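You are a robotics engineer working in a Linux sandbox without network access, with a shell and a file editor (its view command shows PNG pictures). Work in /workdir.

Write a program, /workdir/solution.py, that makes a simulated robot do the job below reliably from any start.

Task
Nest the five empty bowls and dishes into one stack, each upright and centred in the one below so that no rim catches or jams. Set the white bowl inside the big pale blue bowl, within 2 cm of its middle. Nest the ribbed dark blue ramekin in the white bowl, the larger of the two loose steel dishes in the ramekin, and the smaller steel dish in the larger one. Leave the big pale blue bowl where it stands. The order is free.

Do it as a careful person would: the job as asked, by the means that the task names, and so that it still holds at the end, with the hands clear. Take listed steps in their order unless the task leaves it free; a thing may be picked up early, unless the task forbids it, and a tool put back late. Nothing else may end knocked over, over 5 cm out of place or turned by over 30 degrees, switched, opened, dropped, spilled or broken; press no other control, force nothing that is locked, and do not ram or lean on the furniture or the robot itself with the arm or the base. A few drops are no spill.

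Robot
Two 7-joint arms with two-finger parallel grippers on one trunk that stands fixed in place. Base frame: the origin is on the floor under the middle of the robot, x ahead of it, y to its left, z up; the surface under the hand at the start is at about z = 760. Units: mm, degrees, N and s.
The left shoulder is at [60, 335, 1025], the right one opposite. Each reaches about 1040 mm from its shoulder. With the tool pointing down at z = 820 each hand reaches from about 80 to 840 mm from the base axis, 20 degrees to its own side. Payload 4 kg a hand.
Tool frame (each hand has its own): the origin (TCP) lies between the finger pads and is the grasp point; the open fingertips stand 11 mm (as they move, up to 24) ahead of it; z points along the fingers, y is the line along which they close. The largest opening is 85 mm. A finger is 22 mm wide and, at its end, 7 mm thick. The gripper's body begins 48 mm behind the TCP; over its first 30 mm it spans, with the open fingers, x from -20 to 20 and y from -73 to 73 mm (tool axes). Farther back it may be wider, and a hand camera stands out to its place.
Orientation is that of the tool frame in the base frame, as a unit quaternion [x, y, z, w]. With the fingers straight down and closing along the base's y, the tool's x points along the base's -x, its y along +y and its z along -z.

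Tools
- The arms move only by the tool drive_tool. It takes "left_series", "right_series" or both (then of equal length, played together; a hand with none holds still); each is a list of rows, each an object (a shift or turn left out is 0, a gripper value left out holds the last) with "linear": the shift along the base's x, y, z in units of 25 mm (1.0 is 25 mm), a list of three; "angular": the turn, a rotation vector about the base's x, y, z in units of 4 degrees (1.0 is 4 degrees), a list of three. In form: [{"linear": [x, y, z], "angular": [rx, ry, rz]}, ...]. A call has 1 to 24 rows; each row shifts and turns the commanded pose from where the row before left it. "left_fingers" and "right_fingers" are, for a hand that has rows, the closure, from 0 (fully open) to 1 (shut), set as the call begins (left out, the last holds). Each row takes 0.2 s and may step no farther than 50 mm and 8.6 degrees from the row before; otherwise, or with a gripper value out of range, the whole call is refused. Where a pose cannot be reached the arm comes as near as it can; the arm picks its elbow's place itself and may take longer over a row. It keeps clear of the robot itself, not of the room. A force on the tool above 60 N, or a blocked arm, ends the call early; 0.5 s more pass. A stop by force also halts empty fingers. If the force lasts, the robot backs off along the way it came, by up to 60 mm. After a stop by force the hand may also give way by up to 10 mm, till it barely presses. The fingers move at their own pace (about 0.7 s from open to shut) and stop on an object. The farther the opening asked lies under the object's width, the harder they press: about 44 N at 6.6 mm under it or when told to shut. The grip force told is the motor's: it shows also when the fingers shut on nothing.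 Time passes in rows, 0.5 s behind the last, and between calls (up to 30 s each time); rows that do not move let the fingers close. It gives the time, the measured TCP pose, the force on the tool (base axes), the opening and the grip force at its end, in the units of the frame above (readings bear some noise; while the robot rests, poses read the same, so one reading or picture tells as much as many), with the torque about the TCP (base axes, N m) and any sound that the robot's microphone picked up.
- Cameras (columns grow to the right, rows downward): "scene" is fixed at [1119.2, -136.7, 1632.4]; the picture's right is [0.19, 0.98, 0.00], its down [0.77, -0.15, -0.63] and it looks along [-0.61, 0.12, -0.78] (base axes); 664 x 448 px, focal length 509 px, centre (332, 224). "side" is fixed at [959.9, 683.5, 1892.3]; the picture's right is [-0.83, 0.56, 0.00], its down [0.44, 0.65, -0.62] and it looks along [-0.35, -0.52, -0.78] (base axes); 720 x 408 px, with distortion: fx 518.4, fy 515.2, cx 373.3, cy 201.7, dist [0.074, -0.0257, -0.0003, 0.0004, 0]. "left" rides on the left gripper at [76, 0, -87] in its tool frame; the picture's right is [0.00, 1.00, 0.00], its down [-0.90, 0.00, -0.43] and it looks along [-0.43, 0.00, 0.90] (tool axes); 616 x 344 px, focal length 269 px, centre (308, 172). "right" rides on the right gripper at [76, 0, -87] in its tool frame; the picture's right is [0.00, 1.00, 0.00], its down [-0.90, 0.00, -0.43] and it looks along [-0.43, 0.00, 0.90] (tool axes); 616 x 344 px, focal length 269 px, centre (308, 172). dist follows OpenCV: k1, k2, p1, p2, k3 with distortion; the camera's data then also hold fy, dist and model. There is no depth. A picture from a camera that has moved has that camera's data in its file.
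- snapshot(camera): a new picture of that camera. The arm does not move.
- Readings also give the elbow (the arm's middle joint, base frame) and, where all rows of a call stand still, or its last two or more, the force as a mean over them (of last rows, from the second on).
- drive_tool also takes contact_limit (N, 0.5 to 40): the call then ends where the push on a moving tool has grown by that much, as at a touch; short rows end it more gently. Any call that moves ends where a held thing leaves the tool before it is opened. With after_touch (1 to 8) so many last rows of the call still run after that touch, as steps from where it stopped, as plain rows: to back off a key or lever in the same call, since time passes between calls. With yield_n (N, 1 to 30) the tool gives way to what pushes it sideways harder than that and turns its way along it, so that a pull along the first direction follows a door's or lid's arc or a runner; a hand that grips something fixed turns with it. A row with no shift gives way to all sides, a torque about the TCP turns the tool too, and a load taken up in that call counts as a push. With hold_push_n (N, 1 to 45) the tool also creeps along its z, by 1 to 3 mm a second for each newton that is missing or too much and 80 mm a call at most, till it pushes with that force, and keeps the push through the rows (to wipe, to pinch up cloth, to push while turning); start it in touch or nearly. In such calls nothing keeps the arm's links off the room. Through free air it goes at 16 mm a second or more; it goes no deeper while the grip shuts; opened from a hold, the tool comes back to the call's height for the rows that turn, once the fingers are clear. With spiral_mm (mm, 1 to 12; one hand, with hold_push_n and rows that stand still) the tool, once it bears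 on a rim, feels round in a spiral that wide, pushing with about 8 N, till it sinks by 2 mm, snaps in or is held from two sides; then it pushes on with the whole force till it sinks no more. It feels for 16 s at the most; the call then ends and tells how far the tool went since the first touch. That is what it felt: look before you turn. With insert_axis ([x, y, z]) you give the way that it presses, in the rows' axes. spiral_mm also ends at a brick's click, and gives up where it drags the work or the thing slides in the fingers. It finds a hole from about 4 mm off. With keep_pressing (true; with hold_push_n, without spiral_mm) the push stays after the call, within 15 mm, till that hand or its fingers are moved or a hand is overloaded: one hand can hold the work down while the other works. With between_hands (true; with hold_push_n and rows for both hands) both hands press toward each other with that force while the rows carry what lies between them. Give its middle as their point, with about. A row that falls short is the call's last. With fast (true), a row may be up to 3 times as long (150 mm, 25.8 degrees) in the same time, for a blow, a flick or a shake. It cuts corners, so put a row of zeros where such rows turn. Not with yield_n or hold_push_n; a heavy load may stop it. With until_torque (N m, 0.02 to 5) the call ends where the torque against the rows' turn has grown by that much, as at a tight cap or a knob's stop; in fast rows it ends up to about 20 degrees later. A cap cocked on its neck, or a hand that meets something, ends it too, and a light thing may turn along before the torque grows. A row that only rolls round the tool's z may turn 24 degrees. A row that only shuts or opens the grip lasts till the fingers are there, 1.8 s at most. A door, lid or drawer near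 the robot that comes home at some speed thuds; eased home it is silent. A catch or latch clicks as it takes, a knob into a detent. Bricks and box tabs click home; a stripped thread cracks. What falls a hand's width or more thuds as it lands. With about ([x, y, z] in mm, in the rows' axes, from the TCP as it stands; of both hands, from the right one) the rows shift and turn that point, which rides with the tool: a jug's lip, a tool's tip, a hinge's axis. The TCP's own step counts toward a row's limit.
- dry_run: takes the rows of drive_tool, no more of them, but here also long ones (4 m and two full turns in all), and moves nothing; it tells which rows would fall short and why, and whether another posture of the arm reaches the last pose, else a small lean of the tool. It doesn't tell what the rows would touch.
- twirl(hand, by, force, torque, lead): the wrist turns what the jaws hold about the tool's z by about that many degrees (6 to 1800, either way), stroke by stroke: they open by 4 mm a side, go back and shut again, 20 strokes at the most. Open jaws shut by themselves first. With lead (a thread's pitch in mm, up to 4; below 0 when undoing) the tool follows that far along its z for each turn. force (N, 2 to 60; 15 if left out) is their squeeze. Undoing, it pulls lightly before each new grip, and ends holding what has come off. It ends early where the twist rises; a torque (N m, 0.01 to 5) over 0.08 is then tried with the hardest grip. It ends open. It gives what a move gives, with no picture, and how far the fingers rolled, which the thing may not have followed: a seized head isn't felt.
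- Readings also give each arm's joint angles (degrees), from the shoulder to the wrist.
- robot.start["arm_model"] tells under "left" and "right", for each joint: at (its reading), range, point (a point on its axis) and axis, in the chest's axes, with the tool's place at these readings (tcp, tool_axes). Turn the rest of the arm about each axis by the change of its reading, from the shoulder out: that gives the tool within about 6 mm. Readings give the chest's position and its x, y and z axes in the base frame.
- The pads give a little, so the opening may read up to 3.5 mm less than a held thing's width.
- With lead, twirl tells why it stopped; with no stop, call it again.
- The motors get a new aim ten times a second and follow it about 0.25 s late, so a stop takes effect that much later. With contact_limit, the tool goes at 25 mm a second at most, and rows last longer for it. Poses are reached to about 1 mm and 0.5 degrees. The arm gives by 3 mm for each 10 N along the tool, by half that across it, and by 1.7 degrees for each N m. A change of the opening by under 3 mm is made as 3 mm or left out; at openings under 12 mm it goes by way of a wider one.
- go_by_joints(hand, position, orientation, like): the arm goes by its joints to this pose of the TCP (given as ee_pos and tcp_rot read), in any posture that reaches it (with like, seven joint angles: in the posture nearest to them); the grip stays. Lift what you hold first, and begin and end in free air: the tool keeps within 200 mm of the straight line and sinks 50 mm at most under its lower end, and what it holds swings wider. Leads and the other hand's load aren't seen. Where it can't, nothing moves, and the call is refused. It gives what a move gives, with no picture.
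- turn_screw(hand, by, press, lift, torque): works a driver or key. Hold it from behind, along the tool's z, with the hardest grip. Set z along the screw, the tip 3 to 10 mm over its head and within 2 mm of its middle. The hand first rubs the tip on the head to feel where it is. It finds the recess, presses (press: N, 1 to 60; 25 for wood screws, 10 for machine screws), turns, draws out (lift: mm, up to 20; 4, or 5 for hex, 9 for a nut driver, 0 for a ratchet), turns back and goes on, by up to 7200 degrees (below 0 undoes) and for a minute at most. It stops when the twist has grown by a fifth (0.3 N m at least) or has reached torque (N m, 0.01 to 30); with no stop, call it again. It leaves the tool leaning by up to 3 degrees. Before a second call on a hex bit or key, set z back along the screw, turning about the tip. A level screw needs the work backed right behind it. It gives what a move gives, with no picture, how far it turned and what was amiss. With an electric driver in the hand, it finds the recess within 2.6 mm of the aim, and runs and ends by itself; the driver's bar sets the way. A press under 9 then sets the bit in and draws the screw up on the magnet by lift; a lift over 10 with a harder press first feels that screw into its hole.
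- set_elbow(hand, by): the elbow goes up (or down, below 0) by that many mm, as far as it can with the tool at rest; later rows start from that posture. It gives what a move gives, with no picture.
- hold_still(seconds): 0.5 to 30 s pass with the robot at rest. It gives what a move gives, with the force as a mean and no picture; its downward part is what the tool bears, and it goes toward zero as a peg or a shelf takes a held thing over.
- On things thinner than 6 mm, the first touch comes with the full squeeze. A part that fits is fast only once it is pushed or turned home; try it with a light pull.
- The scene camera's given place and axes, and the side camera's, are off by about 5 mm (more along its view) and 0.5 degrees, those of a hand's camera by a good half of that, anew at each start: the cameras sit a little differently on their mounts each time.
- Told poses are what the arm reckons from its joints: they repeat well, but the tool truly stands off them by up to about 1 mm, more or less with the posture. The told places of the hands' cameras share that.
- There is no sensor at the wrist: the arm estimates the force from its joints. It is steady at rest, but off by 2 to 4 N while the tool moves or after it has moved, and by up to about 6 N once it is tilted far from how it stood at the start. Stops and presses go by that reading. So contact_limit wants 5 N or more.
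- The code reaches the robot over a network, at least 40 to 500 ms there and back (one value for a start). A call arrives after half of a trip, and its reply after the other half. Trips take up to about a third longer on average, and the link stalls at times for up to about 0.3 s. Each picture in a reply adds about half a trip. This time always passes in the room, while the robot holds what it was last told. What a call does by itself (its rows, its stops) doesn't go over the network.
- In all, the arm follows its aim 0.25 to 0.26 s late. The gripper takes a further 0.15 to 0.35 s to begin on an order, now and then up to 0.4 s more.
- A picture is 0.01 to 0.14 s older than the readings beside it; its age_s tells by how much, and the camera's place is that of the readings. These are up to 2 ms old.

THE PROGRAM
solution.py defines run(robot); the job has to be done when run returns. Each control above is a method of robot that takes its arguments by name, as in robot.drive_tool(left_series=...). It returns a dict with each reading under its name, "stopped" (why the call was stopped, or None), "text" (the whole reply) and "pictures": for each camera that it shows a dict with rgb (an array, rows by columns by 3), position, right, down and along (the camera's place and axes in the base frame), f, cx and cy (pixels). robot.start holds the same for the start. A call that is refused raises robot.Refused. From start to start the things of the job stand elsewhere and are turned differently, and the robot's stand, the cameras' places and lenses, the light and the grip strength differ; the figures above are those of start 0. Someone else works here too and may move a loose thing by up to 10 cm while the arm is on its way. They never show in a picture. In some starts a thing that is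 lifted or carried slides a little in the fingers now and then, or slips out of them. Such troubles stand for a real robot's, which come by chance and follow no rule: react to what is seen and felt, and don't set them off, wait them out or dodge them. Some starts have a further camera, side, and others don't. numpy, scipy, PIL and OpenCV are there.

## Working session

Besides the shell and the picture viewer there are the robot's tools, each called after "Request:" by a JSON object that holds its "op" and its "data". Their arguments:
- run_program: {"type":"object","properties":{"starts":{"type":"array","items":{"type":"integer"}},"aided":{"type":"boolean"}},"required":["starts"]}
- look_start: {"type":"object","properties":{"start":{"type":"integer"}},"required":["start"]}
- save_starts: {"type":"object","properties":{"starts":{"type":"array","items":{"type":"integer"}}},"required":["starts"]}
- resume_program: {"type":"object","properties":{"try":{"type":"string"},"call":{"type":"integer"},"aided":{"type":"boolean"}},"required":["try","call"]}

Start 0 reads:
t: 0.0
left_ee_pos: [425.7, 174.1, 1100.9]
left_tcp_rot: [0.0, 1.0, 0.001, 0.0]
left_contact_force: [0.0, 0.0, 0.0]
left_torque: [0.0, 0.0, 0.0]
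left_width: 85.1
left_grip_force: 0.1
left_joint angles: [0.2, 13.8, -29.9, 82.5, 6.9, 85.6, 150.1]
left_elbow: [157.1, 335.9, 1434.1]
right_ee_pos: [488.3, -239.1, 1039.0]
right_tcp_rot: [0.0, 1.0, 0.0, 0.0]
right_contact_force: [0.0, 0.0, 0.0]
right_torque: [0.0, 0.0, 0.0]
right_width: 85.1
right_grip_force: 0.2
right_joint angles: [-23.5, 27.7, -55.8, 84.3, 22.9, 80.1, 146.9]
right_elbow: [232.1, -414.1, 1400.1]
chest position: [0.1, 0.0, 1024.9]
chest axes: [[1.0, -0.0002, 0.0], [0.0002, 1.0, 0.0], [0.0, 0.0, 1.0]]
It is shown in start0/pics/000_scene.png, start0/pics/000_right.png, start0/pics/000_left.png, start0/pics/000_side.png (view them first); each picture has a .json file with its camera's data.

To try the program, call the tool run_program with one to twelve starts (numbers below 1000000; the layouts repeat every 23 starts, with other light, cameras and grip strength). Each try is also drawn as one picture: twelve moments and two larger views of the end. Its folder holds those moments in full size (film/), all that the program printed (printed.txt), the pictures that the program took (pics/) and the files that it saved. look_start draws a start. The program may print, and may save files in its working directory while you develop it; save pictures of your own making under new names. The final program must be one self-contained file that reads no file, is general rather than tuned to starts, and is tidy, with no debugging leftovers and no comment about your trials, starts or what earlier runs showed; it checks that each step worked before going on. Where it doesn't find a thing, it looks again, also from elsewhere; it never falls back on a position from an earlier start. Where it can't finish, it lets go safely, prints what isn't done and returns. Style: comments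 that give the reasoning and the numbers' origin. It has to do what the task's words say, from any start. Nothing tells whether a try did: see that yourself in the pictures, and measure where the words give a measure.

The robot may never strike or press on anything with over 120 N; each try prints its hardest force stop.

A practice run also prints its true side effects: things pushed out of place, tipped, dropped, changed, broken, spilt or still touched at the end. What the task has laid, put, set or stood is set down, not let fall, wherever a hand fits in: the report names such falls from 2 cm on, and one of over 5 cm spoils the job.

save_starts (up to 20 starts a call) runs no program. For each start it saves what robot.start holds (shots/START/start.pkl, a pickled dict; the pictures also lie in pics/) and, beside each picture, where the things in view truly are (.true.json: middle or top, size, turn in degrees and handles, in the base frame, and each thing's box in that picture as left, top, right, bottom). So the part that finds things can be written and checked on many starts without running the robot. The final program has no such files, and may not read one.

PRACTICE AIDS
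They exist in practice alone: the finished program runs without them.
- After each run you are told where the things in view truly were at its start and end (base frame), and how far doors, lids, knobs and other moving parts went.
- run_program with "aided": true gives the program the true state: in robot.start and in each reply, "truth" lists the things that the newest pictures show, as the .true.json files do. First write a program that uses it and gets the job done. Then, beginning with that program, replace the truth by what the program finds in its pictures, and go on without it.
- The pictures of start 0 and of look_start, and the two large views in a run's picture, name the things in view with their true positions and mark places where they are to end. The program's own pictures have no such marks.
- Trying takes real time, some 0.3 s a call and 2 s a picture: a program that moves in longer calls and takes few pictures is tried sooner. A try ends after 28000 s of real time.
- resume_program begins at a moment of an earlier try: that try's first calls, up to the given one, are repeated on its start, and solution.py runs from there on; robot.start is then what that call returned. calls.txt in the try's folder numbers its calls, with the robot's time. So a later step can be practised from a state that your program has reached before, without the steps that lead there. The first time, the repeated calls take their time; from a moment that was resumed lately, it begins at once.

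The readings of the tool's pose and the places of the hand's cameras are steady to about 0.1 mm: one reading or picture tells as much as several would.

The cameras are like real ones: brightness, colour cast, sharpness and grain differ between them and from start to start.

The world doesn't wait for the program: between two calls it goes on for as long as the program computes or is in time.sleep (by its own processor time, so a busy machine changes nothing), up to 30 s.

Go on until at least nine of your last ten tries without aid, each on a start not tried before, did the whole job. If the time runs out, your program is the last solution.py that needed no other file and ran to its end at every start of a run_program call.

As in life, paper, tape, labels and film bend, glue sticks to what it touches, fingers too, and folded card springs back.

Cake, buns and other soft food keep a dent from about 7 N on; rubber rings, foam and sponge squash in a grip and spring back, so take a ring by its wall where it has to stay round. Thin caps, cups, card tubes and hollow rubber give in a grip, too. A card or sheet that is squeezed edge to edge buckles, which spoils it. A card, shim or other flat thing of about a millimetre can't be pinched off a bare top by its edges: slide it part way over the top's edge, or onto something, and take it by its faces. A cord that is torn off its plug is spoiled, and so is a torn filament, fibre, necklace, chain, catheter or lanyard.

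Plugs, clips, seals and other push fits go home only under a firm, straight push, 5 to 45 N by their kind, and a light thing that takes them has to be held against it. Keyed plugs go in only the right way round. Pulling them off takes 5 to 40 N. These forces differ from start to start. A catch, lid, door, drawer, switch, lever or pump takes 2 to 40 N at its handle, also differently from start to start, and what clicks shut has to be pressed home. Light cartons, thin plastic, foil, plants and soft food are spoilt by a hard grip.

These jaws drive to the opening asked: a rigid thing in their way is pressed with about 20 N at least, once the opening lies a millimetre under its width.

```bash
cd /workdir; ls -laR . | head -50; cat start0/pics/*.json; nproc; free -g; python3 -c "import numpy, scipy, cv2, PIL; print(numpy.__version__, scipy.__version__, cv2.__version__, PIL.__version__)"; python3 --version
```

```text
.:
total 16
drwxr-xr-x  4 agent agent 4096 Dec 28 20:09 .
drwxr-xr-x 22 root  root  4096 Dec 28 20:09 ..
drwxr-xr-x  2 agent agent 4096 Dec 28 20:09 pics
drwxr-xr-x  3 agent agent 4096 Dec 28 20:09 start0

./pics:
total 8
drwxr-xr-x 2 agent agent 4096 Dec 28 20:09 .
drwxr-xr-x 4 agent agent 4096 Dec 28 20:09 ..

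./start0:
total 12
drwxr-xr-x 3 agent agent 4096 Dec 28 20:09 .
drwxr-xr-x 4 agent agent 4096 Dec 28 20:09 ..
drwxr-xr-x 2 agent agent 4096 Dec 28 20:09 pics

./start0/pics:
total 1512
drwxr-xr-x 2 agent agent   4096 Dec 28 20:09 .
drwxr-xr-x 3 agent agent   4096 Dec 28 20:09 ..
-rw-r--r-- 1 agent agent    194 Jan  1  1970 000_left.json
-rw-r--r-- 1 agent agent 306827 Jan  1  1970 000_left.png
-rw-r--r-- 1 agent agent    190 Jan  1  1970 000_right.json
-rw-r--r-- 1 agent agent 320501 Jan  1  1970 000_right.png
-rw-r--r-- 1 agent agent    197 Jan  1  1970 000_scene.json
-rw-r--r-- 1 agent agent 409620 Jan  1  1970 000_scene.png
-rw-r--r-- 1 agent agent    273 Jan  1  1970 000_side.json
-rw-r--r-- 1 agent agent 475816 Jan  1  1970 000_side.png
{"position": [349.7, 174.4, 1188.0], "right": [-0.0006, 1.0, 0.0017], "down": [0.9036, -0.0002, 0.4285], "along": [0.4285, 0.0019, -0.9036], "f": 268.9, "cx": 308.0, "cy": 172.0, "age_s": 0.037}{"position": [412.2, -238.8, 1125.9], "right": [0.0011, 1.0, 0.0007], "down": [0.9028, -0.0014, 0.43], "along": [0.43, 0.0002, -0.9028], "f": 268.9, "cx": 308.0, "cy": 172.0, "age_s": 0.035}{"position": [1119.2, -136.7, 1632.4], "right": [0.1893, 0.9819, 0.0], "down": [0.7657, -0.1476, -0.6261], "along": [-0.6147, 0.1185, -0.7798], "f": 508.6, "cx": 332.0, "cy": 224.0, "age_s": 0.014}{"position": [959.9, 683.5, 1892.3], "right": [-0.8302, 0.5575, 0.0], "down": [0.437, 0.6507, -0.6209], "along": [-0.3462, -0.5155, -0.7839], "f": 518.4, "cx": 373.3, "cy": 201.7, "fy": 515.2, "dist": [0.074, -0.0257, -0.0003, 0.0004, 0], "model": "radial", "age_s": 0.033}2
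               total        used        free      shared  buff/cache   available
Mem:               3           0           3           0           0           3
Swap:              0           0           0
2.3.5 1.16.1 4.12.0 12.3.0
Python 3.13.15
```

View /workdir/start0/pics/000_scene.png

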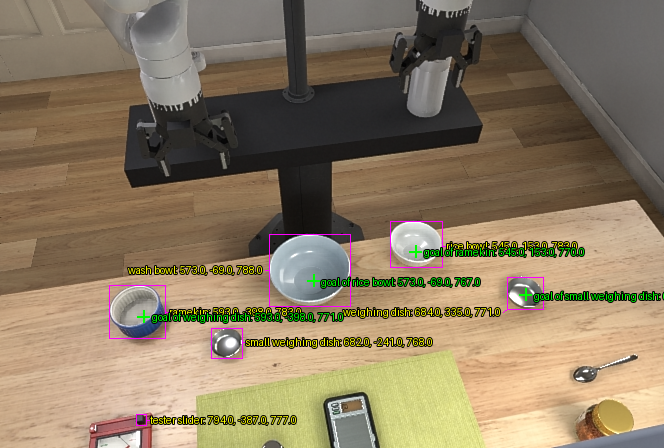

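View /workdir/start0/pics/000_right.png

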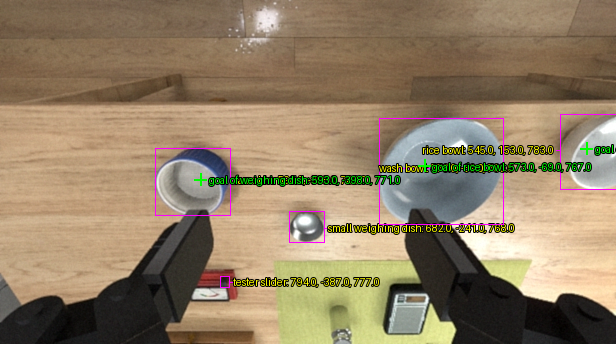

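View /workdir/start0/pics/000_left.png

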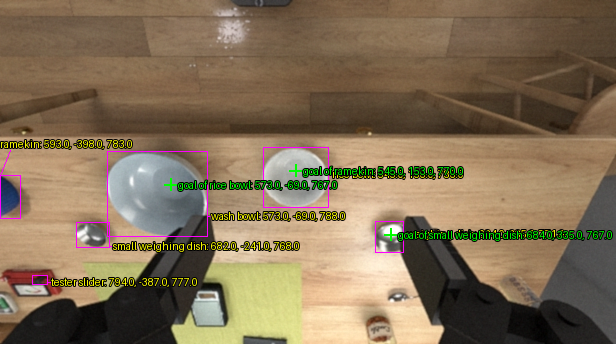

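View /workdir/start0/pics/000_side.png

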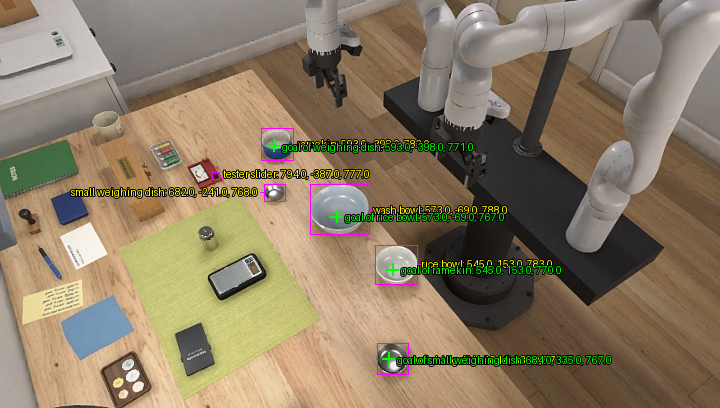

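Request:
{"op": "save_starts", "data": {"starts": [0,1,2,3,4,5,6,7,8,9,10,11,12,13,14,15,16,17,18,19]}}

```text
shots/0: start.pkl, pics/000_scene.true.json, pics/000_right.true.json, pics/000_left.true.json, pics/000_side.true.json
shots/1: start.pkl, pics/000_scene.true.json, pics/000_right.true.json, pics/000_left.true.json, pics/000_side.true.json
shots/2: start.pkl, pics/000_scene.true.json, pics/000_right.true.json, pics/000_left.true.json, pics/000_side.true.json
shots/3: start.pkl, pics/000_scene.true.json, pics/000_right.true.json, pics/000_left.true.json, pics/000_side.true.json
shots/4: start.pkl, pics/000_scene.true.json, pics/000_right.true.json, pics/000_left.true.json, pics/000_side.true.json
shots/5: start.pkl, pics/000_scene.true.json, pics/000_right.true.json, pics/000_left.true.json, pics/000_side.true.json
shots/6: start.pkl, pics/000_scene.true.json, pics/000_right.true.json, pics/000_left.true.json, pics/000_side.true.json
shots/7: start.pkl, pics/000_scene.true.json, pics/000_right.true.json, pics/000_left.true.json, pics/000_side.true.json
shots/8: start.pkl, pics/000_scene.true.json, pics/000_right.true.json, pics/000_left.true.json, pics/000_side.true.json
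shots/9: start.pkl, pics/000_scene.true.json, pics/000_right.true.json, pics/000_left.true.json, pics/000_side.true.json
shots/10: start.pkl, pics/000_scene.true.json, pics/000_right.true.json, pics/000_left.true.json, pics/000_side.true.json
shots/11: start.pkl, pics/000_scene.true.json, pics/000_right.true.json, pics/000_left.true.json, pics/000_side.true.json
shots/12: start.pkl, pics/000_scene.true.json, pics/000_right.true.json, pics/000_left.true.json, pics/000_side.true.json
shots/13: start.pkl, pics/000_scene.true.json, pics/000_right.true.json, pics/000_left.true.json, pics/000_side.true.json
shots/14: start.pkl, pics/000_scene.true.json, pics/000_right.true.json, pics/000_left.true.json, pics/000_side.true.json
shots/15: start.pkl, pics/000_scene.true.json, pics/000_right.true.json, pics/000_left.true.json, pics/000_side.true.json
shots/16: start.pkl, pics/000_scene.true.json, pics/000_right.true.json, pics/000_left.true.json, pics/000_side.true.json
shots/17: start.pkl, pics/000_scene.true.json, pics/000_right.true.json, pics/000_left.true.json, pics/000_side.true.json
shots/18: start.pkl, pics/000_scene.true.json, pics/000_right.true.json, pics/000_left.true.json, pics/000_side.true.json
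shots/19: start.pkl, pics/000_scene.true.json, pics/000_right.true.json, pics/000_left.true.json, pics/000_side.true.json
```

```bash
cd /workdir; ls -R shots/0; cat shots/0/pics/000_scene.true.json; echo; cat shots/0/pics/000_side.true.json; echo; python3 -c "
import pickle
s=pickle.load(open('shots/0/start.pkl','rb'))
for k,v in s.items():
    if k=='pictures':
        for c,p in v.items(): print(c,{a:(b if a!='rgb' else b.shape) for a,b in p.items()})
    else: print(k,repr(v))
"
```

```text
shots/0:
pics
start.pkl

shots/0/pics:
000_left.json
000_left.png
000_left.true.json
000_right.json
000_right.png
000_right.true.json
000_scene.json
000_scene.png
000_scene.true.json
000_side.json
000_side.png
000_side.true.json
{"time_s": 0.0, "things": [{"name": "rice bowl", "centre": [545.0, 153.0, 783.0], "size": [104.0, 101.0, 46.0], "yaw": -11.0, "tilt": 0, "foot_top_z": [760.0, 806.0], "box": [390, 221, 442, 267]}, {"name": "wash bowl", "top": [573.0, -69.0, 767.0], "size": [64.0, 64.0], "yaw": 153.0}, {"name": "ramekin", "centre": [593.0, -398.0, 783.0], "size": [90.0, 88.0, 46.0], "yaw": -64.0, "tilt": 0, "foot_top_z": [760.0, 806.0], "box": [109, 285, 165, 338]}, {"name": "weighing dish", "centre": [684.0, 335.0, 771.0], "size": [68.0, 68.0, 21.0], "yaw": -124.0, "tilt": 0, "foot_top_z": [760.0, 781.0], "box": [507, 277, 543, 309]}, {"name": "small weighing dish", "centre": [682.0, -241.0, 768.0], "size": [56.0, 56.0, 17.0], "yaw": -134.0, "tilt": 0, "foot_top_z": [760.0, 777.0], "box": [211, 328, 242, 358]}, {"name": "wash bowl", "centre": [573.0, -69.0, 788.0], "size": [156.0, 152.0, 56.0], "yaw": 153.0, "tilt": 0, "foot_top_z": [760.0, 816.0], "box": [269, 234, 350, 306]}, {"name": "tester slider", "centre": [794.0, -387.0, 777.0], "handles": [[259.0, -757.0, 1543.0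]], "moves": "slides", "axis": [0.0, -1.0, 0.0], "now": 0.0, "shut_open": [0.0, 20.0], "box": [136, 414, 146, 425]}]}
{"time_s": 0.0, "things": [{"name": "rice bowl", "centre": [545.0, 153.0, 783.0], "size": [104.0, 101.0, 46.0], "yaw": -11.0, "tilt": 0, "foot_top_z": [760.0, 806.0], "box": [375, 245, 417, 284]}, {"name": "wash bowl", "top": [573.0, -69.0, 767.0], "size": [64.0, 64.0], "yaw": 153.0}, {"name": "ramekin", "centre": [593.0, -398.0, 783.0], "size": [90.0, 88.0, 46.0], "yaw": -64.0, "tilt": 0, "foot_top_z": [760.0, 806.0], "box": [261, 128, 293, 160]}, {"name": "weighing dish", "centre": [684.0, 335.0, 771.0], "size": [68.0, 68.0, 21.0], "yaw": -124.0, "tilt": 0, "foot_top_z": [760.0, 781.0], "box": [377, 343, 408, 374]}, {"name": "small weighing dish", "centre": [682.0, -241.0, 768.0], "size": [56.0, 56.0, 17.0], "yaw": -134.0, "tilt": 0, "foot_top_z": [760.0, 777.0], "box": [264, 184, 285, 201]}, {"name": "wash bowl", "centre": [573.0, -69.0, 788.0], "size": [156.0, 152.0, 56.0], "yaw": 153.0, "tilt": 0, "foot_top_z": [760.0, 816.0], "box": [310, 184, 369, 234]}, {"name": "tester slider", "centre": [794.0, -387.0, 777.0], "handles": [[259.0, -757.0, 1543.0]], "moves": "slides", "axis": [0.0, -1.0, 0.0], "now": 0.0, "shut_open": [0.0, 20.0], "box": [212, 172, 219, 179]}]}
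stopped None
text 't: 0.0\nleft_ee_pos: [425.7, 174.1, 1100.9]\nleft_tcp_rot: [0.0, 1.0, 0.001, 0.0]\nleft_contact_force: [0.0, 0.0, 0.0]\nleft_torque: [0.0, 0.0, 0.0]\nleft_width: 85.1\nleft_grip_force: 0.1\nleft_joint angles: [0.2, 13.8, -29.9, 82.5, 6.9, 85.6, 150.1]\nleft_elbow: [157.1, 335.9, 1434.1]\nright_ee_pos: [488.3, -239.1, 1039.0]\nright_tcp_rot: [0.0, 1.0, 0.0, 0.0]\nright_contact_force: [0.0, 0.0, 0.0]\nright_torque: [0.0, 0.0, 0.0]\nright_width: 85.1\nright_grip_force: 0.2\nright_joint angles: [-23.5, 27.7, -55.8, 84.3, 22.9, 80.1, 146.9]\nright_elbow: [232.1, -414.1, 1400.1]\nchest position: [0.1, 0.0, 1024.9]\nchest axes: [[1.0, -0.0002, 0.0], [0.0002, 1.0, 0.0], [0.0, 0.0, 1.0]]'
t 0.0
left_ee_pos [425.7, 174.1, 1100.9]
left_tcp_rot [0.0, 1.0, 0.001, 0.0]
left_contact_force [0.0, 0.0, 0.0]
left_torque [0.0, 0.0, 0.0]
left_width 85.1
left_grip_force 0.1
left_joint angles [0.2, 13.8, -29.9, 82.5, 6.9, 85.6, 150.1]
left_elbow [157.1, 335.9, 1434.1]
right_ee_pos [488.3, -239.1, 1039.0]
right_tcp_rot [0.0, 1.0, 0.0, 0.0]
right_contact_force [0.0, 0.0, 0.0]
right_torque [0.0, 0.0, 0.0]
right_width 85.1
right_grip_force 0.2
right_joint angles [-23.5, 27.7, -55.8, 84.3, 22.9, 80.1, 146.9]
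right_elbow [232.1, -414.1, 1400.1]
chest position [0.1, 0.0, 1024.9]
chest axes [[1.0, -0.0002, 0.0], [0.0002, 1.0, 0.0], [0.0, 0.0, 1.0]]
scene {'position': array([1119.2, -136.7, 1632.4]), 'right': array([0.1893, 0.9819, 0.    ]), 'down': array([ 0.7657, -0.1476, -0.6261]), 'along': array([-0.6147,  0.1185, -0.7798]), 'f': 508.6, 'cx': 332.0, 'cy': 224.0, 'age_s': 0.014, 'rgb': (448, 664, 3)}
right {'position': array([ 412.2, -238.8, 1125.9]), 'right': array([1.1e-03, 1.0e+00, 7.0e-04]), 'down': array([ 0.9028, -0.0014,  0.43  ]), 'along': array([ 4.300e-01,  2.000e-04, -9.028e-01]), 'f': 268.9, 'cx': 308.0, 'cy': 172.0, 'age_s': 0.035, 'rgb': (344, 616, 3)}
left {'position': array([ 349.7,  174.4, 1188. ]), 'right': array([-6.0e-04,  1.0e+00,  1.7e-03]), 'down': array([ 9.036e-01, -2.000e-04,  4.285e-01]), 'along': array([ 0.4285,  0.0019, -0.9036]), 'f': 268.9, 'cx': 308.0, 'cy': 172.0, 'age_s': 0.037, 'rgb': (344, 616, 3)}
side {'position': array([ 959.9,  683.5, 1892.3]), 'right': array([-0.8302,  0.5575,  0.    ]), 'down': array([ 0.437 ,  0.6507, -0.6209]), 'along': array([-0.3462, -0.5155, -0.7839]), 'f': 518.4, 'cx': 373.3, 'cy': 201.7, 'fy': 515.2, 'dist': array([ 0.074 , -0.0257, -0.0003,  0.0004,  0.    ]), 'model': 'radial', 'age_s': 0.033, 'rgb': (408, 720, 3)}
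arm_model {'left': {'at': [0.16, 13.8, -29.89, 82.5, 6.89, 85.57, 150.07], 'range': [[-175.0, 175.0], [-126.0, 126.0], [-175.0, 175.0], [2.0, 145.0], [-175.0, 175.0], [-117.0, 117.0], [-175.0, 175.0]], 'point': [[60.0, 330.0, -128.4], [60.0, 335.4, 0.0], [110.2, 341.6, 204.3], [157.3, 335.9, 409.4], [334.4, 226.9, 393.8], [425.9, 174.2, 385.5], [425.7, 174.2, 218.0]], 'axis': [[0.0, 0.0, -1.0], [0.0029, 1.0, 0.0], [0.2386, -0.0007, 0.9711], [0.4865, 0.8656, -0.1189], [0.8644, -0.4966, -0.0783], [0.4982, 0.8671, 0.0007], [-0.0007, 0.0012, -1.0]], 'slides': [False, False, False, False, False, False, False], 'tcp': [425.6, 174.4, 76.0], 'tool_axes': [[-1.0, -0.0008, 0.0007], [-0.0008, 1.0, 0.0012], [-0.0007, 0.0012, -1.0]]}, 'right': {'at': [-23.51, 27.66, -55.76, 84.28, 22.94, 80.07, 146.87], 'range': [[-175.0, 175.0], [-126.0, 126.0], [-175.0, 175.0], [2.0, 145.0], [-175.0, 175.0], [-117.0, 117.0], [-175.0, 175.0]], 'point': [[60.0, -330.0, -128.4], [57.9, -334.9, 0.0], [144.9, -379.7, 186.3], [231.6, -413.6, 375.1], [400.8, -296.3, 341.8], [488.1, -239.2, 323.6], [488.1, -239.0, 156.1]], 'axis': [[0.0, 0.0, 1.0], [0.399, 0.917, 0.0], [-0.4257, 0.1852, -0.8857], [-0.4469, 0.8081, 0.3838], [-0.8253, -0.5379, 0.1717], [-0.5461, 0.8378, -0.0002], [-0.0008, -0.0003, 1.0]], 'slides': [False, False, False, False, False, False, False], 'tcp': [488.3, -238.9, 14.1], 'tool_axes': [[-1.0, 0.0006, -0.0008], [0.0006, 1.0, 0.0003], [0.0008, 0.0003, -1.0]]}}
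```

Request:
{"op": "save_starts", "data": {"starts": [20,21,22,23,24,25,26,27,28,29,30,31,32,33,34,35,36,37,38,39]}}

```text
shots/20: start.pkl, pics/000_scene.true.json, pics/000_right.true.json, pics/000_left.true.json, pics/000_side.true.json
shots/21: start.pkl, pics/000_scene.true.json, pics/000_right.true.json, pics/000_left.true.json, pics/000_side.true.json
shots/22: start.pkl, pics/000_scene.true.json, pics/000_right.true.json, pics/000_left.true.json, pics/000_side.true.json
shots/23: start.pkl, pics/000_scene.true.json, pics/000_right.true.json, pics/000_left.true.json, pics/000_side.true.json
shots/24: start.pkl, pics/000_scene.true.json, pics/000_right.true.json, pics/000_left.true.json, pics/000_side.true.json
shots/25: start.pkl, pics/000_scene.true.json, pics/000_right.true.json, pics/000_left.true.json, pics/000_side.true.json
shots/26: start.pkl, pics/000_scene.true.json, pics/000_right.true.json, pics/000_left.true.json, pics/000_side.true.json
shots/27: start.pkl, pics/000_scene.true.json, pics/000_right.true.json, pics/000_left.true.json, pics/000_side.true.json
shots/28: start.pkl, pics/000_scene.true.json, pics/000_right.true.json, pics/000_left.true.json, pics/000_side.true.json
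shots/29: start.pkl, pics/000_scene.true.json, pics/000_right.true.json, pics/000_left.true.json, pics/000_side.true.json
shots/30: start.pkl, pics/000_scene.true.json, pics/000_right.true.json, pics/000_left.true.json, pics/000_side.true.json
shots/31: start.pkl, pics/000_scene.true.json, pics/000_right.true.json, pics/000_left.true.json, pics/000_side.true.json
shots/32: start.pkl, pics/000_scene.true.json, pics/000_right.true.json, pics/000_left.true.json, pics/000_side.true.json
shots/33: start.pkl, pics/000_scene.true.json, pics/000_right.true.json, pics/000_left.true.json, pics/000_side.true.json
shots/34: start.pkl, pics/000_scene.true.json, pics/000_right.true.json, pics/000_left.true.json, pics/000_side.true.json
shots/35: start.pkl, pics/000_scene.true.json, pics/000_right.true.json, pics/000_left.true.json, pics/000_side.true.json
shots/36: start.pkl, pics/000_scene.true.json, pics/000_right.true.json, pics/000_left.true.json, pics/000_side.true.json
shots/37: start.pkl, pics/000_scene.true.json, pics/000_right.true.json, pics/000_left.true.json, pics/000_side.true.json
shots/38: start.pkl, pics/000_scene.true.json, pics/000_right.true.json, pics/000_left.true.json, pics/000_side.true.json
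shots/39: start.pkl, pics/000_scene.true.json, pics/000_right.true.json, pics/000_left.true.json, pics/000_side.true.json
```

```bash
cd /workdir; cat > tab.py <<'E'
import json,glob,pickle,sys
for s in range(40):
    th={}
    for f in glob.glob(f'shots/{s}/pics/*.true.json'):
        for t in json.load(open(f))['things']:
            if 'centre' in t: th[t['name']]=t
    st=pickle.load(open(f'shots/{s}/start.pkl','rb'))
    print(s, list(st['pictures']), st['left_ee_pos'], st['right_ee_pos'], st['chest position'], st['pictures']['scene']['position'], st['pictures']['scene']['f'], st['pictures']['left']['f'], st['pictures']['left']['rgb'].shape)
    for n,t in sorted(th.items()):
        print('    ',n,t['centre'],t.get('size'),t.get('yaw'),t.get('foot_top_z'))
E
python3 tab.py | head -180
```

```text
0 ['scene', 'right', 'left', 'side'] [425.7, 174.1, 1100.9] [488.3, -239.1, 1039.0] [0.1, 0.0, 1024.9] [1119.2 -136.7 1632.4] 508.6 268.9 (344, 616, 3)
     ramekin [593.0, -398.0, 783.0] [90.0, 88.0, 46.0] -64.0 [760.0, 806.0]
     rice bowl [545.0, 153.0, 783.0] [104.0, 101.0, 46.0] -11.0 [760.0, 806.0]
     small weighing dish [682.0, -241.0, 768.0] [56.0, 56.0, 17.0] -134.0 [760.0, 777.0]
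     tester slider [794.0, -387.0, 777.0] None None None
     wash bowl [573.0, -69.0, 788.0] [156.0, 152.0, 56.0] 153.0 [760.0, 816.0]
     weighing dish [684.0, 335.0, 771.0] [68.0, 68.0, 21.0] -124.0 [760.0, 781.0]
1 ['scene', 'right', 'left', 'side'] [439.0, 139.7, 1099.8] [434.9, -149.1, 1046.9] [-0.1, -0.0, 1024.8] [ 789.9  789.2 1451.4] 417.6 268.9 (344, 616, 3)
     ramekin [630.0, -434.0, 783.0] [90.0, 88.0, 46.0] -22.0 [760.0, 806.0]
     rice bowl [664.0, 110.0, 783.0] [104.0, 101.0, 46.0] -166.0 [760.0, 806.0]
     small weighing dish [720.0, -212.0, 768.0] [56.0, 56.0, 17.0] -170.0 [760.0, 777.0]
     wash bowl [623.0, -52.0, 788.0] [156.0, 152.0, 56.0] 84.0 [760.0, 816.0]
     weighing dish [643.0, 433.0, 771.0] [68.0, 68.0, 21.0] 20.0 [760.0, 781.0]
2 ['scene', 'right', 'left', 'side'] [429.4, 165.3, 1105.1] [419.2, -188.7, 1098.0] [0.1, -0.0, 1024.9] [ 942.9 -550.1 1624.5] 467.7 268.9 (344, 616, 3)
     ramekin [568.0, -421.0, 783.0] [90.0, 88.0, 46.0] -12.0 [760.0, 806.0]
     rice bowl [629.0, 165.0, 783.0] [104.0, 101.0, 46.0] 23.0 [760.0, 806.0]
     small weighing dish [671.0, -314.0, 768.0] [56.0, 56.0, 17.0] 177.0 [760.0, 777.0]
     wash bowl [560.0, -24.0, 788.0] [156.0, 152.0, 56.0] 176.0 [760.0, 816.0]
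     weighing dish [726.0, 358.0, 771.0] [68.0, 68.0, 21.0] 168.0 [760.0, 781.0]
3 ['scene', 'right', 'left', 'side'] [431.7, 158.4, 1095.6] [435.9, -146.0, 1057.8] [-0.1, -0.1, 1024.7] [1079.     8.6 1638.4] 589.2 268.9 (344, 616, 3)
     ramekin [700.0, -281.0, 783.0] [90.0, 88.0, 46.0] 171.0 [760.0, 806.0]
     rice bowl [593.0, 166.0, 783.0] [104.0, 101.0, 46.0] -153.0 [760.0, 806.0]
     small weighing dish [545.0, -145.0, 768.0] [56.0, 56.0, 17.0] -71.0 [760.0, 777.0]
     wash bowl [650.0, 0.0, 788.0] [156.0, 152.0, 56.0] -90.0 [760.0, 816.0]
     weighing dish [680.0, 303.0, 771.0] [68.0, 68.0, 21.0] 22.0 [760.0, 781.0]
4 ['scene', 'right', 'left', 'side'] [390.3, 243.3, 1121.6] [436.0, -146.7, 1093.9] [-0.0, -0.2, 1024.9] [ 902.7  603.8 1516.2] 467.2 268.9 (344, 616, 3)
     ramekin [611.0, -172.0, 783.0] [90.0, 88.0, 46.0] 132.0 [760.0, 806.0]
     rice bowl [607.0, 198.0, 783.0] [104.0, 101.0, 46.0] -140.0 [760.0, 806.0]
     small weighing dish [682.0, -337.0, 768.0] [56.0, 56.0, 17.0] 70.0 [760.0, 777.0]
     wash bowl [566.0, 19.0, 788.0] [156.0, 152.0, 56.0] -86.0 [760.0, 816.0]
     weighing dish [698.0, 335.0, 771.0] [68.0, 68.0, 21.0] -127.0 [760.0, 781.0]
5 ['scene', 'right', 'left', 'side'] [467.0, 276.8, 1056.5] [445.9, -111.7, 1126.9] [-0.1, 0.1, 1024.8] [1046.6  486.3 1537.5] 495.5 268.9 (344, 616, 3)
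     ramekin [658.0, -222.0, 783.0] [90.0, 88.0, 46.0] 82.0 [760.0, 806.0]
     rice bowl [571.0, 207.0, 783.0] [104.0, 101.0, 46.0] 90.0 [760.0, 806.0]
     small weighing dish [616.0, -387.0, 768.0] [56.0, 56.0, 17.0] -111.0 [760.0, 777.0]
     wash bowl [632.0, -49.0, 788.0] [156.0, 152.0, 56.0] -125.0 [760.0, 816.0]
     weighing dish [676.0, 386.0, 771.0] [68.0, 68.0, 21.0] -103.0 [760.0, 781.0]
6 ['scene', 'right', 'left', 'side'] [508.5, 293.1, 1018.2] [522.2, -149.8, 1033.9] [0.1, -0.0, 1024.8] [ 995.2 -633.4 1506.4] 454.0 268.9 (344, 616, 3)
     calibration weight [896.0, -179.0, 795.0] [38.0, 38.0, 66.0] -74.0 [762.0, 828.0]
     ramekin [578.0, -402.0, 783.0] [90.0, 88.0, 46.0] 138.0 [760.0, 806.0]
     rice bowl [552.0, 338.0, 783.0] [104.0, 101.0, 46.0] -144.0 [760.0, 806.0]
     small weighing dish [660.0, -236.0, 768.0] [56.0, 56.0, 17.0] -169.0 [760.0, 777.0]
     teaspoon [850.0, 420.0, 767.0] [140.0, 29.0, 14.0] -82.0 [760.0, 774.0]
     tester slider [794.0, -387.0, 777.0] None None None
     wash bowl [595.0, 117.0, 788.0] [156.0, 152.0, 56.0] -128.0 [760.0, 816.0]
     weighing dish [732.0, 367.0, 771.0] [68.0, 68.0, 21.0] 17.0 [760.0, 781.0]
7 ['scene', 'right', 'left', 'side'] [493.1, 227.7, 1020.1] [409.0, -208.5, 1088.2] [0.0, -0.0, 1024.6] [ 767.9  444.1 1672.1] 369.3 268.9 (344, 616, 3)
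     ramekin [596.0, -496.0, 783.0] [90.0, 88.0, 46.0] -84.0 [760.0, 806.0]
     rice bowl [660.0, 217.0, 783.0] [104.0, 101.0, 46.0] -83.0 [760.0, 806.0]
     small weighing dish [720.0, -200.0, 768.0] [56.0, 56.0, 17.0] -90.0 [760.0, 777.0]
     wash bowl [596.0, -36.0, 788.0] [156.0, 152.0, 56.0] -70.0 [760.0, 816.0]
     weighing dish [809.0, 255.0, 771.0] [68.0, 68.0, 21.0] -57.0 [760.0, 781.0]
8 ['scene', 'right', 'left', 'side'] [486.5, 242.6, 1027.9] [443.9, -118.4, 1060.0] [0.0, -0.1, 1024.9] [ 968.8 -939.8 1702.8] 615.4 268.9 (344, 616, 3)
     ramekin [489.0, -380.0, 783.0] [90.0, 88.0, 46.0] -81.0 [760.0, 806.0]
     rice bowl [572.0, 321.0, 783.0] [104.0, 101.0, 46.0] -106.0 [760.0, 806.0]
     small weighing dish [670.0, -200.0, 768.0] [56.0, 56.0, 17.0] -90.0 [760.0, 777.0]
     teaspoon [800.0, 420.0, 767.0] [140.0, 29.0, 14.0] -82.0 [760.0, 774.0]
     wash bowl [534.0, -106.0, 788.0] [156.0, 152.0, 56.0] 100.0 [760.0, 816.0]
     weighing dish [705.0, 420.0, 771.0] [68.0, 68.0, 21.0] -168.0 [760.0, 781.0]
9 ['scene', 'right', 'left', 'side'] [502.8, 205.5, 1044.0] [481.4, -251.9, 1040.4] [0.1, -0.2, 1024.9] [1199.4  197.  1957.6] 615.4 268.9 (344, 616, 3)
     ramekin [707.0, -265.0, 783.0] [90.0, 88.0, 46.0] 166.0 [760.0, 806.0]
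     rice bowl [606.0, 117.0, 783.0] [104.0, 101.0, 46.0] -73.0 [760.0, 806.0]
     small weighing dish [574.0, -424.0, 768.0] [56.0, 56.0, 17.0] -77.0 [760.0, 777.0]
     tester slider [794.0, -437.0, 777.0] None None None
     wash bowl [605.0, -115.0, 788.0] [156.0, 152.0, 56.0] 89.0 [760.0, 816.0]
     weighing dish [575.0, 257.0, 771.0] [68.0, 68.0, 21.0] 9.0 [760.0, 781.0]
10 ['scene', 'right', 'left', 'side'] [418.6, 191.1, 1078.4] [469.6, -273.1, 1083.1] [-0.0, -0.0, 1024.9] [1010.8  946.3 1596.2] 615.4 268.9 (344, 616, 3)
     ramekin [630.0, -406.0, 783.0] [90.0, 88.0, 46.0] -7.0 [760.0, 806.0]
     rice bowl [610.0, 172.0, 783.0] [104.0, 101.0, 46.0] 53.0 [760.0, 806.0]
     small weighing dish [619.0, -287.0, 768.0] [56.0, 56.0, 17.0] -2.0 [760.0, 777.0]
     tester slider [744.0, -387.0, 777.0] None None None
     wash bowl [563.0, -134.0, 788.0] [156.0, 152.0, 56.0] -103.0 [760.0, 816.0]
     weighing dish [607.0, 342.0, 771.0] [68.0, 68.0, 21.0] -48.0 [760.0, 781.0]
11 ['scene', 'right', 'left', 'side'] [439.3, 134.7, 1084.8] [476.2, -262.3, 1084.9] [0.0, -0.1, 1024.9] [ 787.4 -738.6 1470.9] 443.5 268.9 (344, 616, 3)
     ramekin [712.0, -371.0, 783.0] [90.0, 88.0, 46.0] -3.0 [760.0, 806.0]
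     rice bowl [567.0, 121.0, 783.0] [104.0, 101.0, 46.0] -40.0 [760.0, 806.0]
     small weighing dish [579.0, -281.0, 768.0] [56.0, 56.0, 17.0] -73.0 [760.0, 777.0]
     wash bowl [563.0, -65.0, 788.0] [156.0, 152.0, 56.0] -94.0 [760.0, 816.0]
     weighing dish [729.0, 233.0, 771.0] [68.0, 68.0, 21.0] -159.0 [760.0, 781.0]
12 ['scene', 'right', 'left', 'side'] [423.9, 178.7, 1066.3] [428.1, -167.4, 1062.1] [0.0, -0.0, 1024.8] [1101.6 -241.1 1643.3] 473.6 268.9 (344, 616, 3)
     ramekin [694.0, -337.0, 783.0] [90.0, 88.0, 46.0] -158.0 [760.0, 806.0]
     rice bowl [583.0, 353.0, 783.0] [104.0, 101.0, 46.0] 97.0 [760.0, 806.0]
     small weighing dish [667.0, -162.0, 768.0] [56.0, 56.0, 17.0] 69.0 [760.0, 777.0]
     wash bowl [621.0, -6.0, 788.0] [156.0, 152.0, 56.0] 65.0 [760.0, 816.0]
     weighing dish [664.0, 154.0, 771.0] [68.0, 68.0, 21.0] 99.0 [760.0, 781.0]
13 ['scene', 'right', 'left', 'side'] [428.4, 167.5, 1081.5] [522.1, -151.4, 1032.4] [0.2, -0.0, 1024.7] [ 873.1  652.1 1469. ] 483.3 268.9 (344, 616, 3)
     calibration weight [896.0, -129.0, 795.0] [38.0, 38.0, 66.0] -74.0 [762.0, 828.0]
     ramekin [571.0, -421.0, 783.0] [90.0, 88.0, 46.0] -14.0 [760.0, 806.0]
     rice bowl [598.0, 233.0, 783.0] [104.0, 101.0, 46.0] -52.0 [760.0, 806.0]
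     small weighing dish [695.0, -179.0, 768.0] [56.0, 56.0, 17.0] 171.0 [760.0, 777.0]
     tester slider [794.0, -337.0, 777.0] None None None
     wash bowl [649.0, 36.0, 788.0] [156.0, 152.0, 56.0] 67.0 [760.0, 816.0]
     weighing dish [531.0, 378.0, 771.0] [68.0, 68.0, 21.0] -100.0 [760.0, 781.0]
14 ['scene', 'right', 'left', 'side'] [512.7, 359.9, 1075.9] [440.7, -132.6, 1080.4] [0.1, -0.0, 1024.7] [ 983.6 -213.4 1597.6] 449.6 268.9 (344, 616, 3)
     ramekin [548.0, -206.0, 783.0] [90.0, 88.0, 46.0] -142.0 [760.0, 806.0]
     rice bowl [510.0, 367.0, 783.0] [104.0, 101.0, 46.0] 117.0 [760.0, 806.0]
     small weighing dish [673.0, -199.0, 768.0] [56.0, 56.0, 17.0] 98.0 [760.0, 777.0]
     teaspoon [800.0, 470.0, 767.0] [140.0, 29.0, 14.0] -82.0 [760.0, 774.0]
     wash bowl [610.0, 26.0, 788.0] [156.0, 152.0, 56.0] -168.0 [760.0, 816.0]
     weighing dish [609.0, 205.0, 771.0] [68.0, 68.0, 21.0] 168.0 [760.0, 781.0]
15 ['scene', 'right', 'left', 'side'] [516.6, 167.2, 1041.3] [497.7, -218.5, 1039.5] [-0.1, -0.0, 1025.0] [1148.1  355.1 1522.8] 570.0 268.9 (344, 616, 3)
     ramekin [596.0, -317.0, 783.0] [90.0, 88.0, 46.0] -131.0 [760.0, 806.0]
     rice bowl [688.0, 293.0, 783.0] [104.0, 101.0, 46.0] -89.0 [760.0, 806.0]
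     small weighing dish [732.0, -348.0, 768.0] [56.0, 56.0, 17.0] -98.0 [760.0, 777.0]
     wash bowl [674.0, -49.0, 788.0] [156.0, 152.0, 56.0] 50.0 [760.0, 816.0]
     weighing dish [748.0, 155.0, 771.0] [68.0, 68.0, 21.0] -52.0 [760.0, 781.0]
16 ['scene', 'right', 'left', 'side'] [447.8, 105.9, 1107.3] [523.4, -359.0, 1031.7] [-0.1, -0.1, 1024.9] [1024.1 -760.3 1407.5] 496.5 268.9 (344, 616, 3)
     battery tester [766.0, -470.0, 770.0] [96.0, 66.0, 20.0] -90.0 [760.0, 780.0]
     calibration weight [846.0, -229.0, 795.0] [38.0, 38.0, 66.0] -74.0 [762.0, 828.0]
     ramekin [545.0, -516.0, 783.0] [90.0, 88.0, 46.0] -55.0 [760.0, 806.0]
     rice bowl [553.0, 101.0, 783.0] [104.0, 101.0, 46.0] 47.0 [760.0, 806.0]
     small weighing dish [522.0, -328.0, 768.0] [56.0, 56.0, 17.0] -149.0 [760.0, 777.0]
     tester slider [744.0, -437.0, 777.0] None None None
     wash bowl [536.0, -93.0, 788.0] [156.0, 152.0, 56.0] -86.0 [760.0, 816.0]
     weighing dish [664.0, 267.0, 771.0] [68.0, 68.0, 21.0] 102.0 [760.0, 781.0]
17 ['scene', 'right', 'left', 'side'] [415.4, 197.5, 1119.6] [426.6, -172.2, 1069.9] [-0.1, -0.2, 1024.9] [1123.3  423.6 1558.1] 584.2 268.9 (344, 616, 3)
     ramekin [544.0, -294.0, 783.0] [90.0, 88.0, 46.0] -35.0 [760.0, 806.0]
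     rice bowl [555.0, 229.0, 783.0] [104.0, 101.0, 46.0] 125.0 [760.0, 806.0]
     small weighing dish [673.0, -371.0, 768.0] [56.0, 56.0, 17.0] -172.0 [760.0, 777.0]
     wash bowl [598.0, -31.0, 788.0] [156.0, 152.0, 56.0] -72.0 [760.0, 816.0]
     weighing dish [582.0, 416.0, 771.0] [68.0, 68.0, 21.0] 112.0 [760.0, 781.0]
18 ['scene', 'right', 'left', 'side'] [431.5, 160.7, 1064.8] [432.1, -157.9, 1054.6] [-0.0, 0.0, 1024.8] [ 981.  -636.2 1950. ] 615.4 268.9 (344, 616, 3)
     ramekin [477.0, -426.0, 783.0] [90.0, 88.0, 46.0] 172.0 [760.0, 806.0]
     rice bowl [491.0, 198.0, 783.0] [104.0, 101.0, 46.0] 142.0 [760.0, 806.0]
     small weighing dish [536.0, -290.0, 768.0] [56.0, 56.0, 17.0] -94.0 [760.0, 777.0]
     wash bowl [541.0, -56.0, 788.0] [156.0, 152.0, 56.0] 40.0 [760.0, 816.0]
     weighing dish [632.0, 320.0, 771.0] [68.0, 68.0, 21.0] -81.0 [760.0, 781.0]
19 ['scene', 'right', 'left', 'side'] [439.4, 319.5, 1090.9] [449.5, -97.7, 1034.8] [-0.1, -0.0, 1024.8] [1092.9  -85.8 1696.7] 521.7 268.9 (344, 616, 3)
     ramekin [593.0, -157.0, 783.0] [90.0, 88.0, 46.0] 3.0 [760.0, 806.0]
     rice bowl [684.0, 235.0, 783.0] [104.0, 101.0, 46.0] 19.0 [760.0, 806.0]
     small weighing dish [721.0, -313.0, 768.0] [56.0, 56.0, 17.0] -168.0 [760.0, 777.0]
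     wash bowl [609.0, 22.0, 788.0] [156.0, 152.0, 56.0] -162.0 [760.0, 816.0]
     weighing dish [714.0, 423.0, 771.0] [68.0, 68.0, 21.0] 166.0 [760.0, 781.0]
20 ['scene', 'right', 'left', 'side'] [499.6, 215.2, 1054.2] [410.3, -206.8, 1117.4] [0.0, 0.2, 1024.7] [ 942.1  929.4 1654.7] 615.4 268.9 (344, 616, 3)
     ramekin [595.0, -243.0, 783.0] [90.0, 88.0, 46.0] -143.0 [760.0, 806.0]
     rice bowl [553.0, 170.0, 783.0] [104.0, 101.0, 46.0] 2.0 [760.0, 806.0]
     small weighing dish [710.0, -274.0, 768.0] [56.0, 56.0, 17.0] -150.0 [760.0, 777.0]
     wash bowl [608.0, -27.0, 788.0] [156.0, 152.0, 56.0] -163.0 [760.0, 816.0]
     weighing dish [633.0, 290.0, 771.0] [68.0, 68.0, 21.0] 41.0 [760.0, 781.0]
21 ['scene', 'right', 'left', 'side'] [287.7, 593.3, 1111.4] [423.0, -180.5, 1124.8] [0.1, 0.0, 1024.7] [1208.1 -525.3 2078.3] 509.6 268.9 (344, 616, 3)
     ramekin [740.0, -330.0, 783.0] [90.0, 88.0, 46.0] -18.0 [760.0, 806.0]
     rice bowl [708.0, 428.0, 783.0] [104.0, 101.0, 46.0] 22.0 [760.0, 806.0]
     small weighing dish [618.0, -254.0, 768.0] [56.0, 56.0, 17.0] -45.0 [760.0, 777.0]
     weighing dish [932.0, 254.0, 771.0] [68.0, 68.0, 21.0] 97.0 [760.0, 781.0]
22 ['scene', 'right', 'left', 'side'] [501.9, 208.3, 1025.9] [435.7, -145.9, 1100.6] [0.0, -0.0, 1024.8] [1085.4 -875.4 1580.2] 615.4 268.9 (344, 616, 3)
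     ramekin [603.0, -304.0, 783.0] [90.0, 88.0, 46.0] -42.0 [760.0, 806.0]
     rice bowl [599.0, 154.0, 783.0] [104.0, 101.0, 46.0] 168.0 [760.0, 806.0]
     small weighing dish [607.0, -152.0, 768.0] [56.0, 56.0, 17.0] -129.0 [760.0, 777.0]
     wash bowl [650.0, 0.0, 788.0] [156.0, 152.0, 56.0] -90.0 [760.0, 816.0]
     weighing dish [573.0, 343.0, 771.0] [68.0, 68.0, 21.0] 76.0 [760.0, 781.0]
23 ['scene', 'right', 'left', 'side'] [416.0, 196.1, 1111.3] [431.7, -158.0, 1109.6] [-0.1, -0.2, 1024.7] [ 650.  -674.9 1596.4] 396.5 268.9 (344, 616, 3)
     ramekin [593.0, -398.0, 783.0] [90.0, 88.0, 46.0] -64.0 [760.0, 806.0]
     rice bowl [545.0, 153.0, 783.0] [104.0, 101.0, 46.0] -11.0 [760.0, 806.0]
     small weighing dish [682.0, -241.0, 768.0] [56.0, 56.0, 17.0] -134.0 [760.0, 777.0]
     wash bowl [573.0, -69.0, 788.0] [156.0, 152.0, 56.0] 153.0 [760.0, 816.0]
     weighing dish [684.0, 335.0, 771.0] [68.0, 68.0, 21.0] -124.0 [760.0, 781.0]
24 ['scene', 'right', 'left', 'side'] [419.4, 190.6, 1126.5] [401.9, -222.9, 1110.2] [-0.1, -0.1, 1024.8] [1139.9  -18.5 1728.3] 482.7 268.9 (344, 616, 3)
     ramekin [630.0, -434.0, 783.0] [90.0, 88.0, 46.0] -22.0 [760.0, 806.0]
     rice bowl [664.0, 110.0, 783.0] [104.0, 101.0, 46.0] -166.0 [760.0, 806.0]
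     small weighing dish [720.0, -212.0, 768.0] [56.0, 56.0, 17.0] -170.0 [760.0, 777.0]
     wash bowl [623.0, -52.0, 788.0] [156.0, 152.0, 56.0] 84.0 [760.0, 816.0]
     weighing dish [643.0, 433.0, 771.0] [68.0, 68.0, 21.0] 20.0 [760.0, 781.0]
25 ['scene', 'right', 'left', 'side'] [419.5, 186.7, 1120.4] [432.8, -153.7, 1101.2] [-0.0, -0.0, 1025.0] [ 849.1 -704.1 1533.1] 445.6 268.9 (344, 616, 3)
     ramekin [568.0, -421.0, 783.0] [90.0, 88.0, 46.0] -12.0 [760.0, 806.0]
     rice bowl [629.0, 165.0, 783.0] [104.0, 101.0, 46.0] 23.0 [760.0, 806.0]
     small weighing dish [671.0, -314.0, 768.0] [56.0, 56.0, 17.0] 177.0 [760.0, 777.0]
     wash bowl [560.0, -24.0, 788.0] [156.0, 152.0, 56.0] 176.0 [760.0, 816.0]
     weighing dish [726.0, 358.0, 771.0] [68.0, 68.0, 21.0] 168.0 [760.0, 781.0]
26 ['scene', 'right', 'left', 'side'] [421.5, 184.1, 1080.3] [427.1, -170.6, 1077.4] [-0.1, -0.0, 1024.8] [1002.4  503.6 1500.9] 498.2 268.9 (344, 616, 3)
     ramekin [700.0, -281.0, 783.0] [90.0, 88.0, 46.0] 171.0 [760.0, 806.0]
     rice bowl [593.0, 166.0, 783.0] [104.0, 101.0, 46.0] -153.0 [760.0, 806.0]
     small weighing dish [545.0, -145.0, 768.0] [56.0, 56.0, 17.0] -71.0 [760.0, 777.0]
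     wash bowl [650.0, 0.0, 788.0] [156.0, 152.0, 56.0] -90.0 [760.0, 816.0]
     weighing dish [680.0, 303.0, 771.0] [68.0, 68.0, 21.0] 22.0 [760.0, 781.0]
27 ['scene', 'right', 'left', 'side'] [414.1, 201.8, 1076.9] [445.9, -111.9, 1053.3] [-0.0, -0.1, 1024.9] [1093.5 -243.1 1613.5] 498.7 268.9 (344, 616, 3)
     ramekin [611.0, -172.0, 783.0] [90.0, 88.0, 46.0] 132.0 [760.0, 806.0]
     rice bowl [607.0, 198.0, 783.0] [104.0, 101.0, 46.0] -140.0 [760.0, 806.0]
     small weighing dish [682.0, -337.0, 768.0] [56.0, 56.0, 17.0] 70.0 [760.0, 777.0]
     wash bowl [566.0, 19.0, 788.0] [156.0, 152.0, 56.0] -86.0 [760.0, 816.0]
     weighing dish [698.0, 335.0, 771.0] [68.0, 68.0, 21.0] -127.0 [760.0, 781.0]
```

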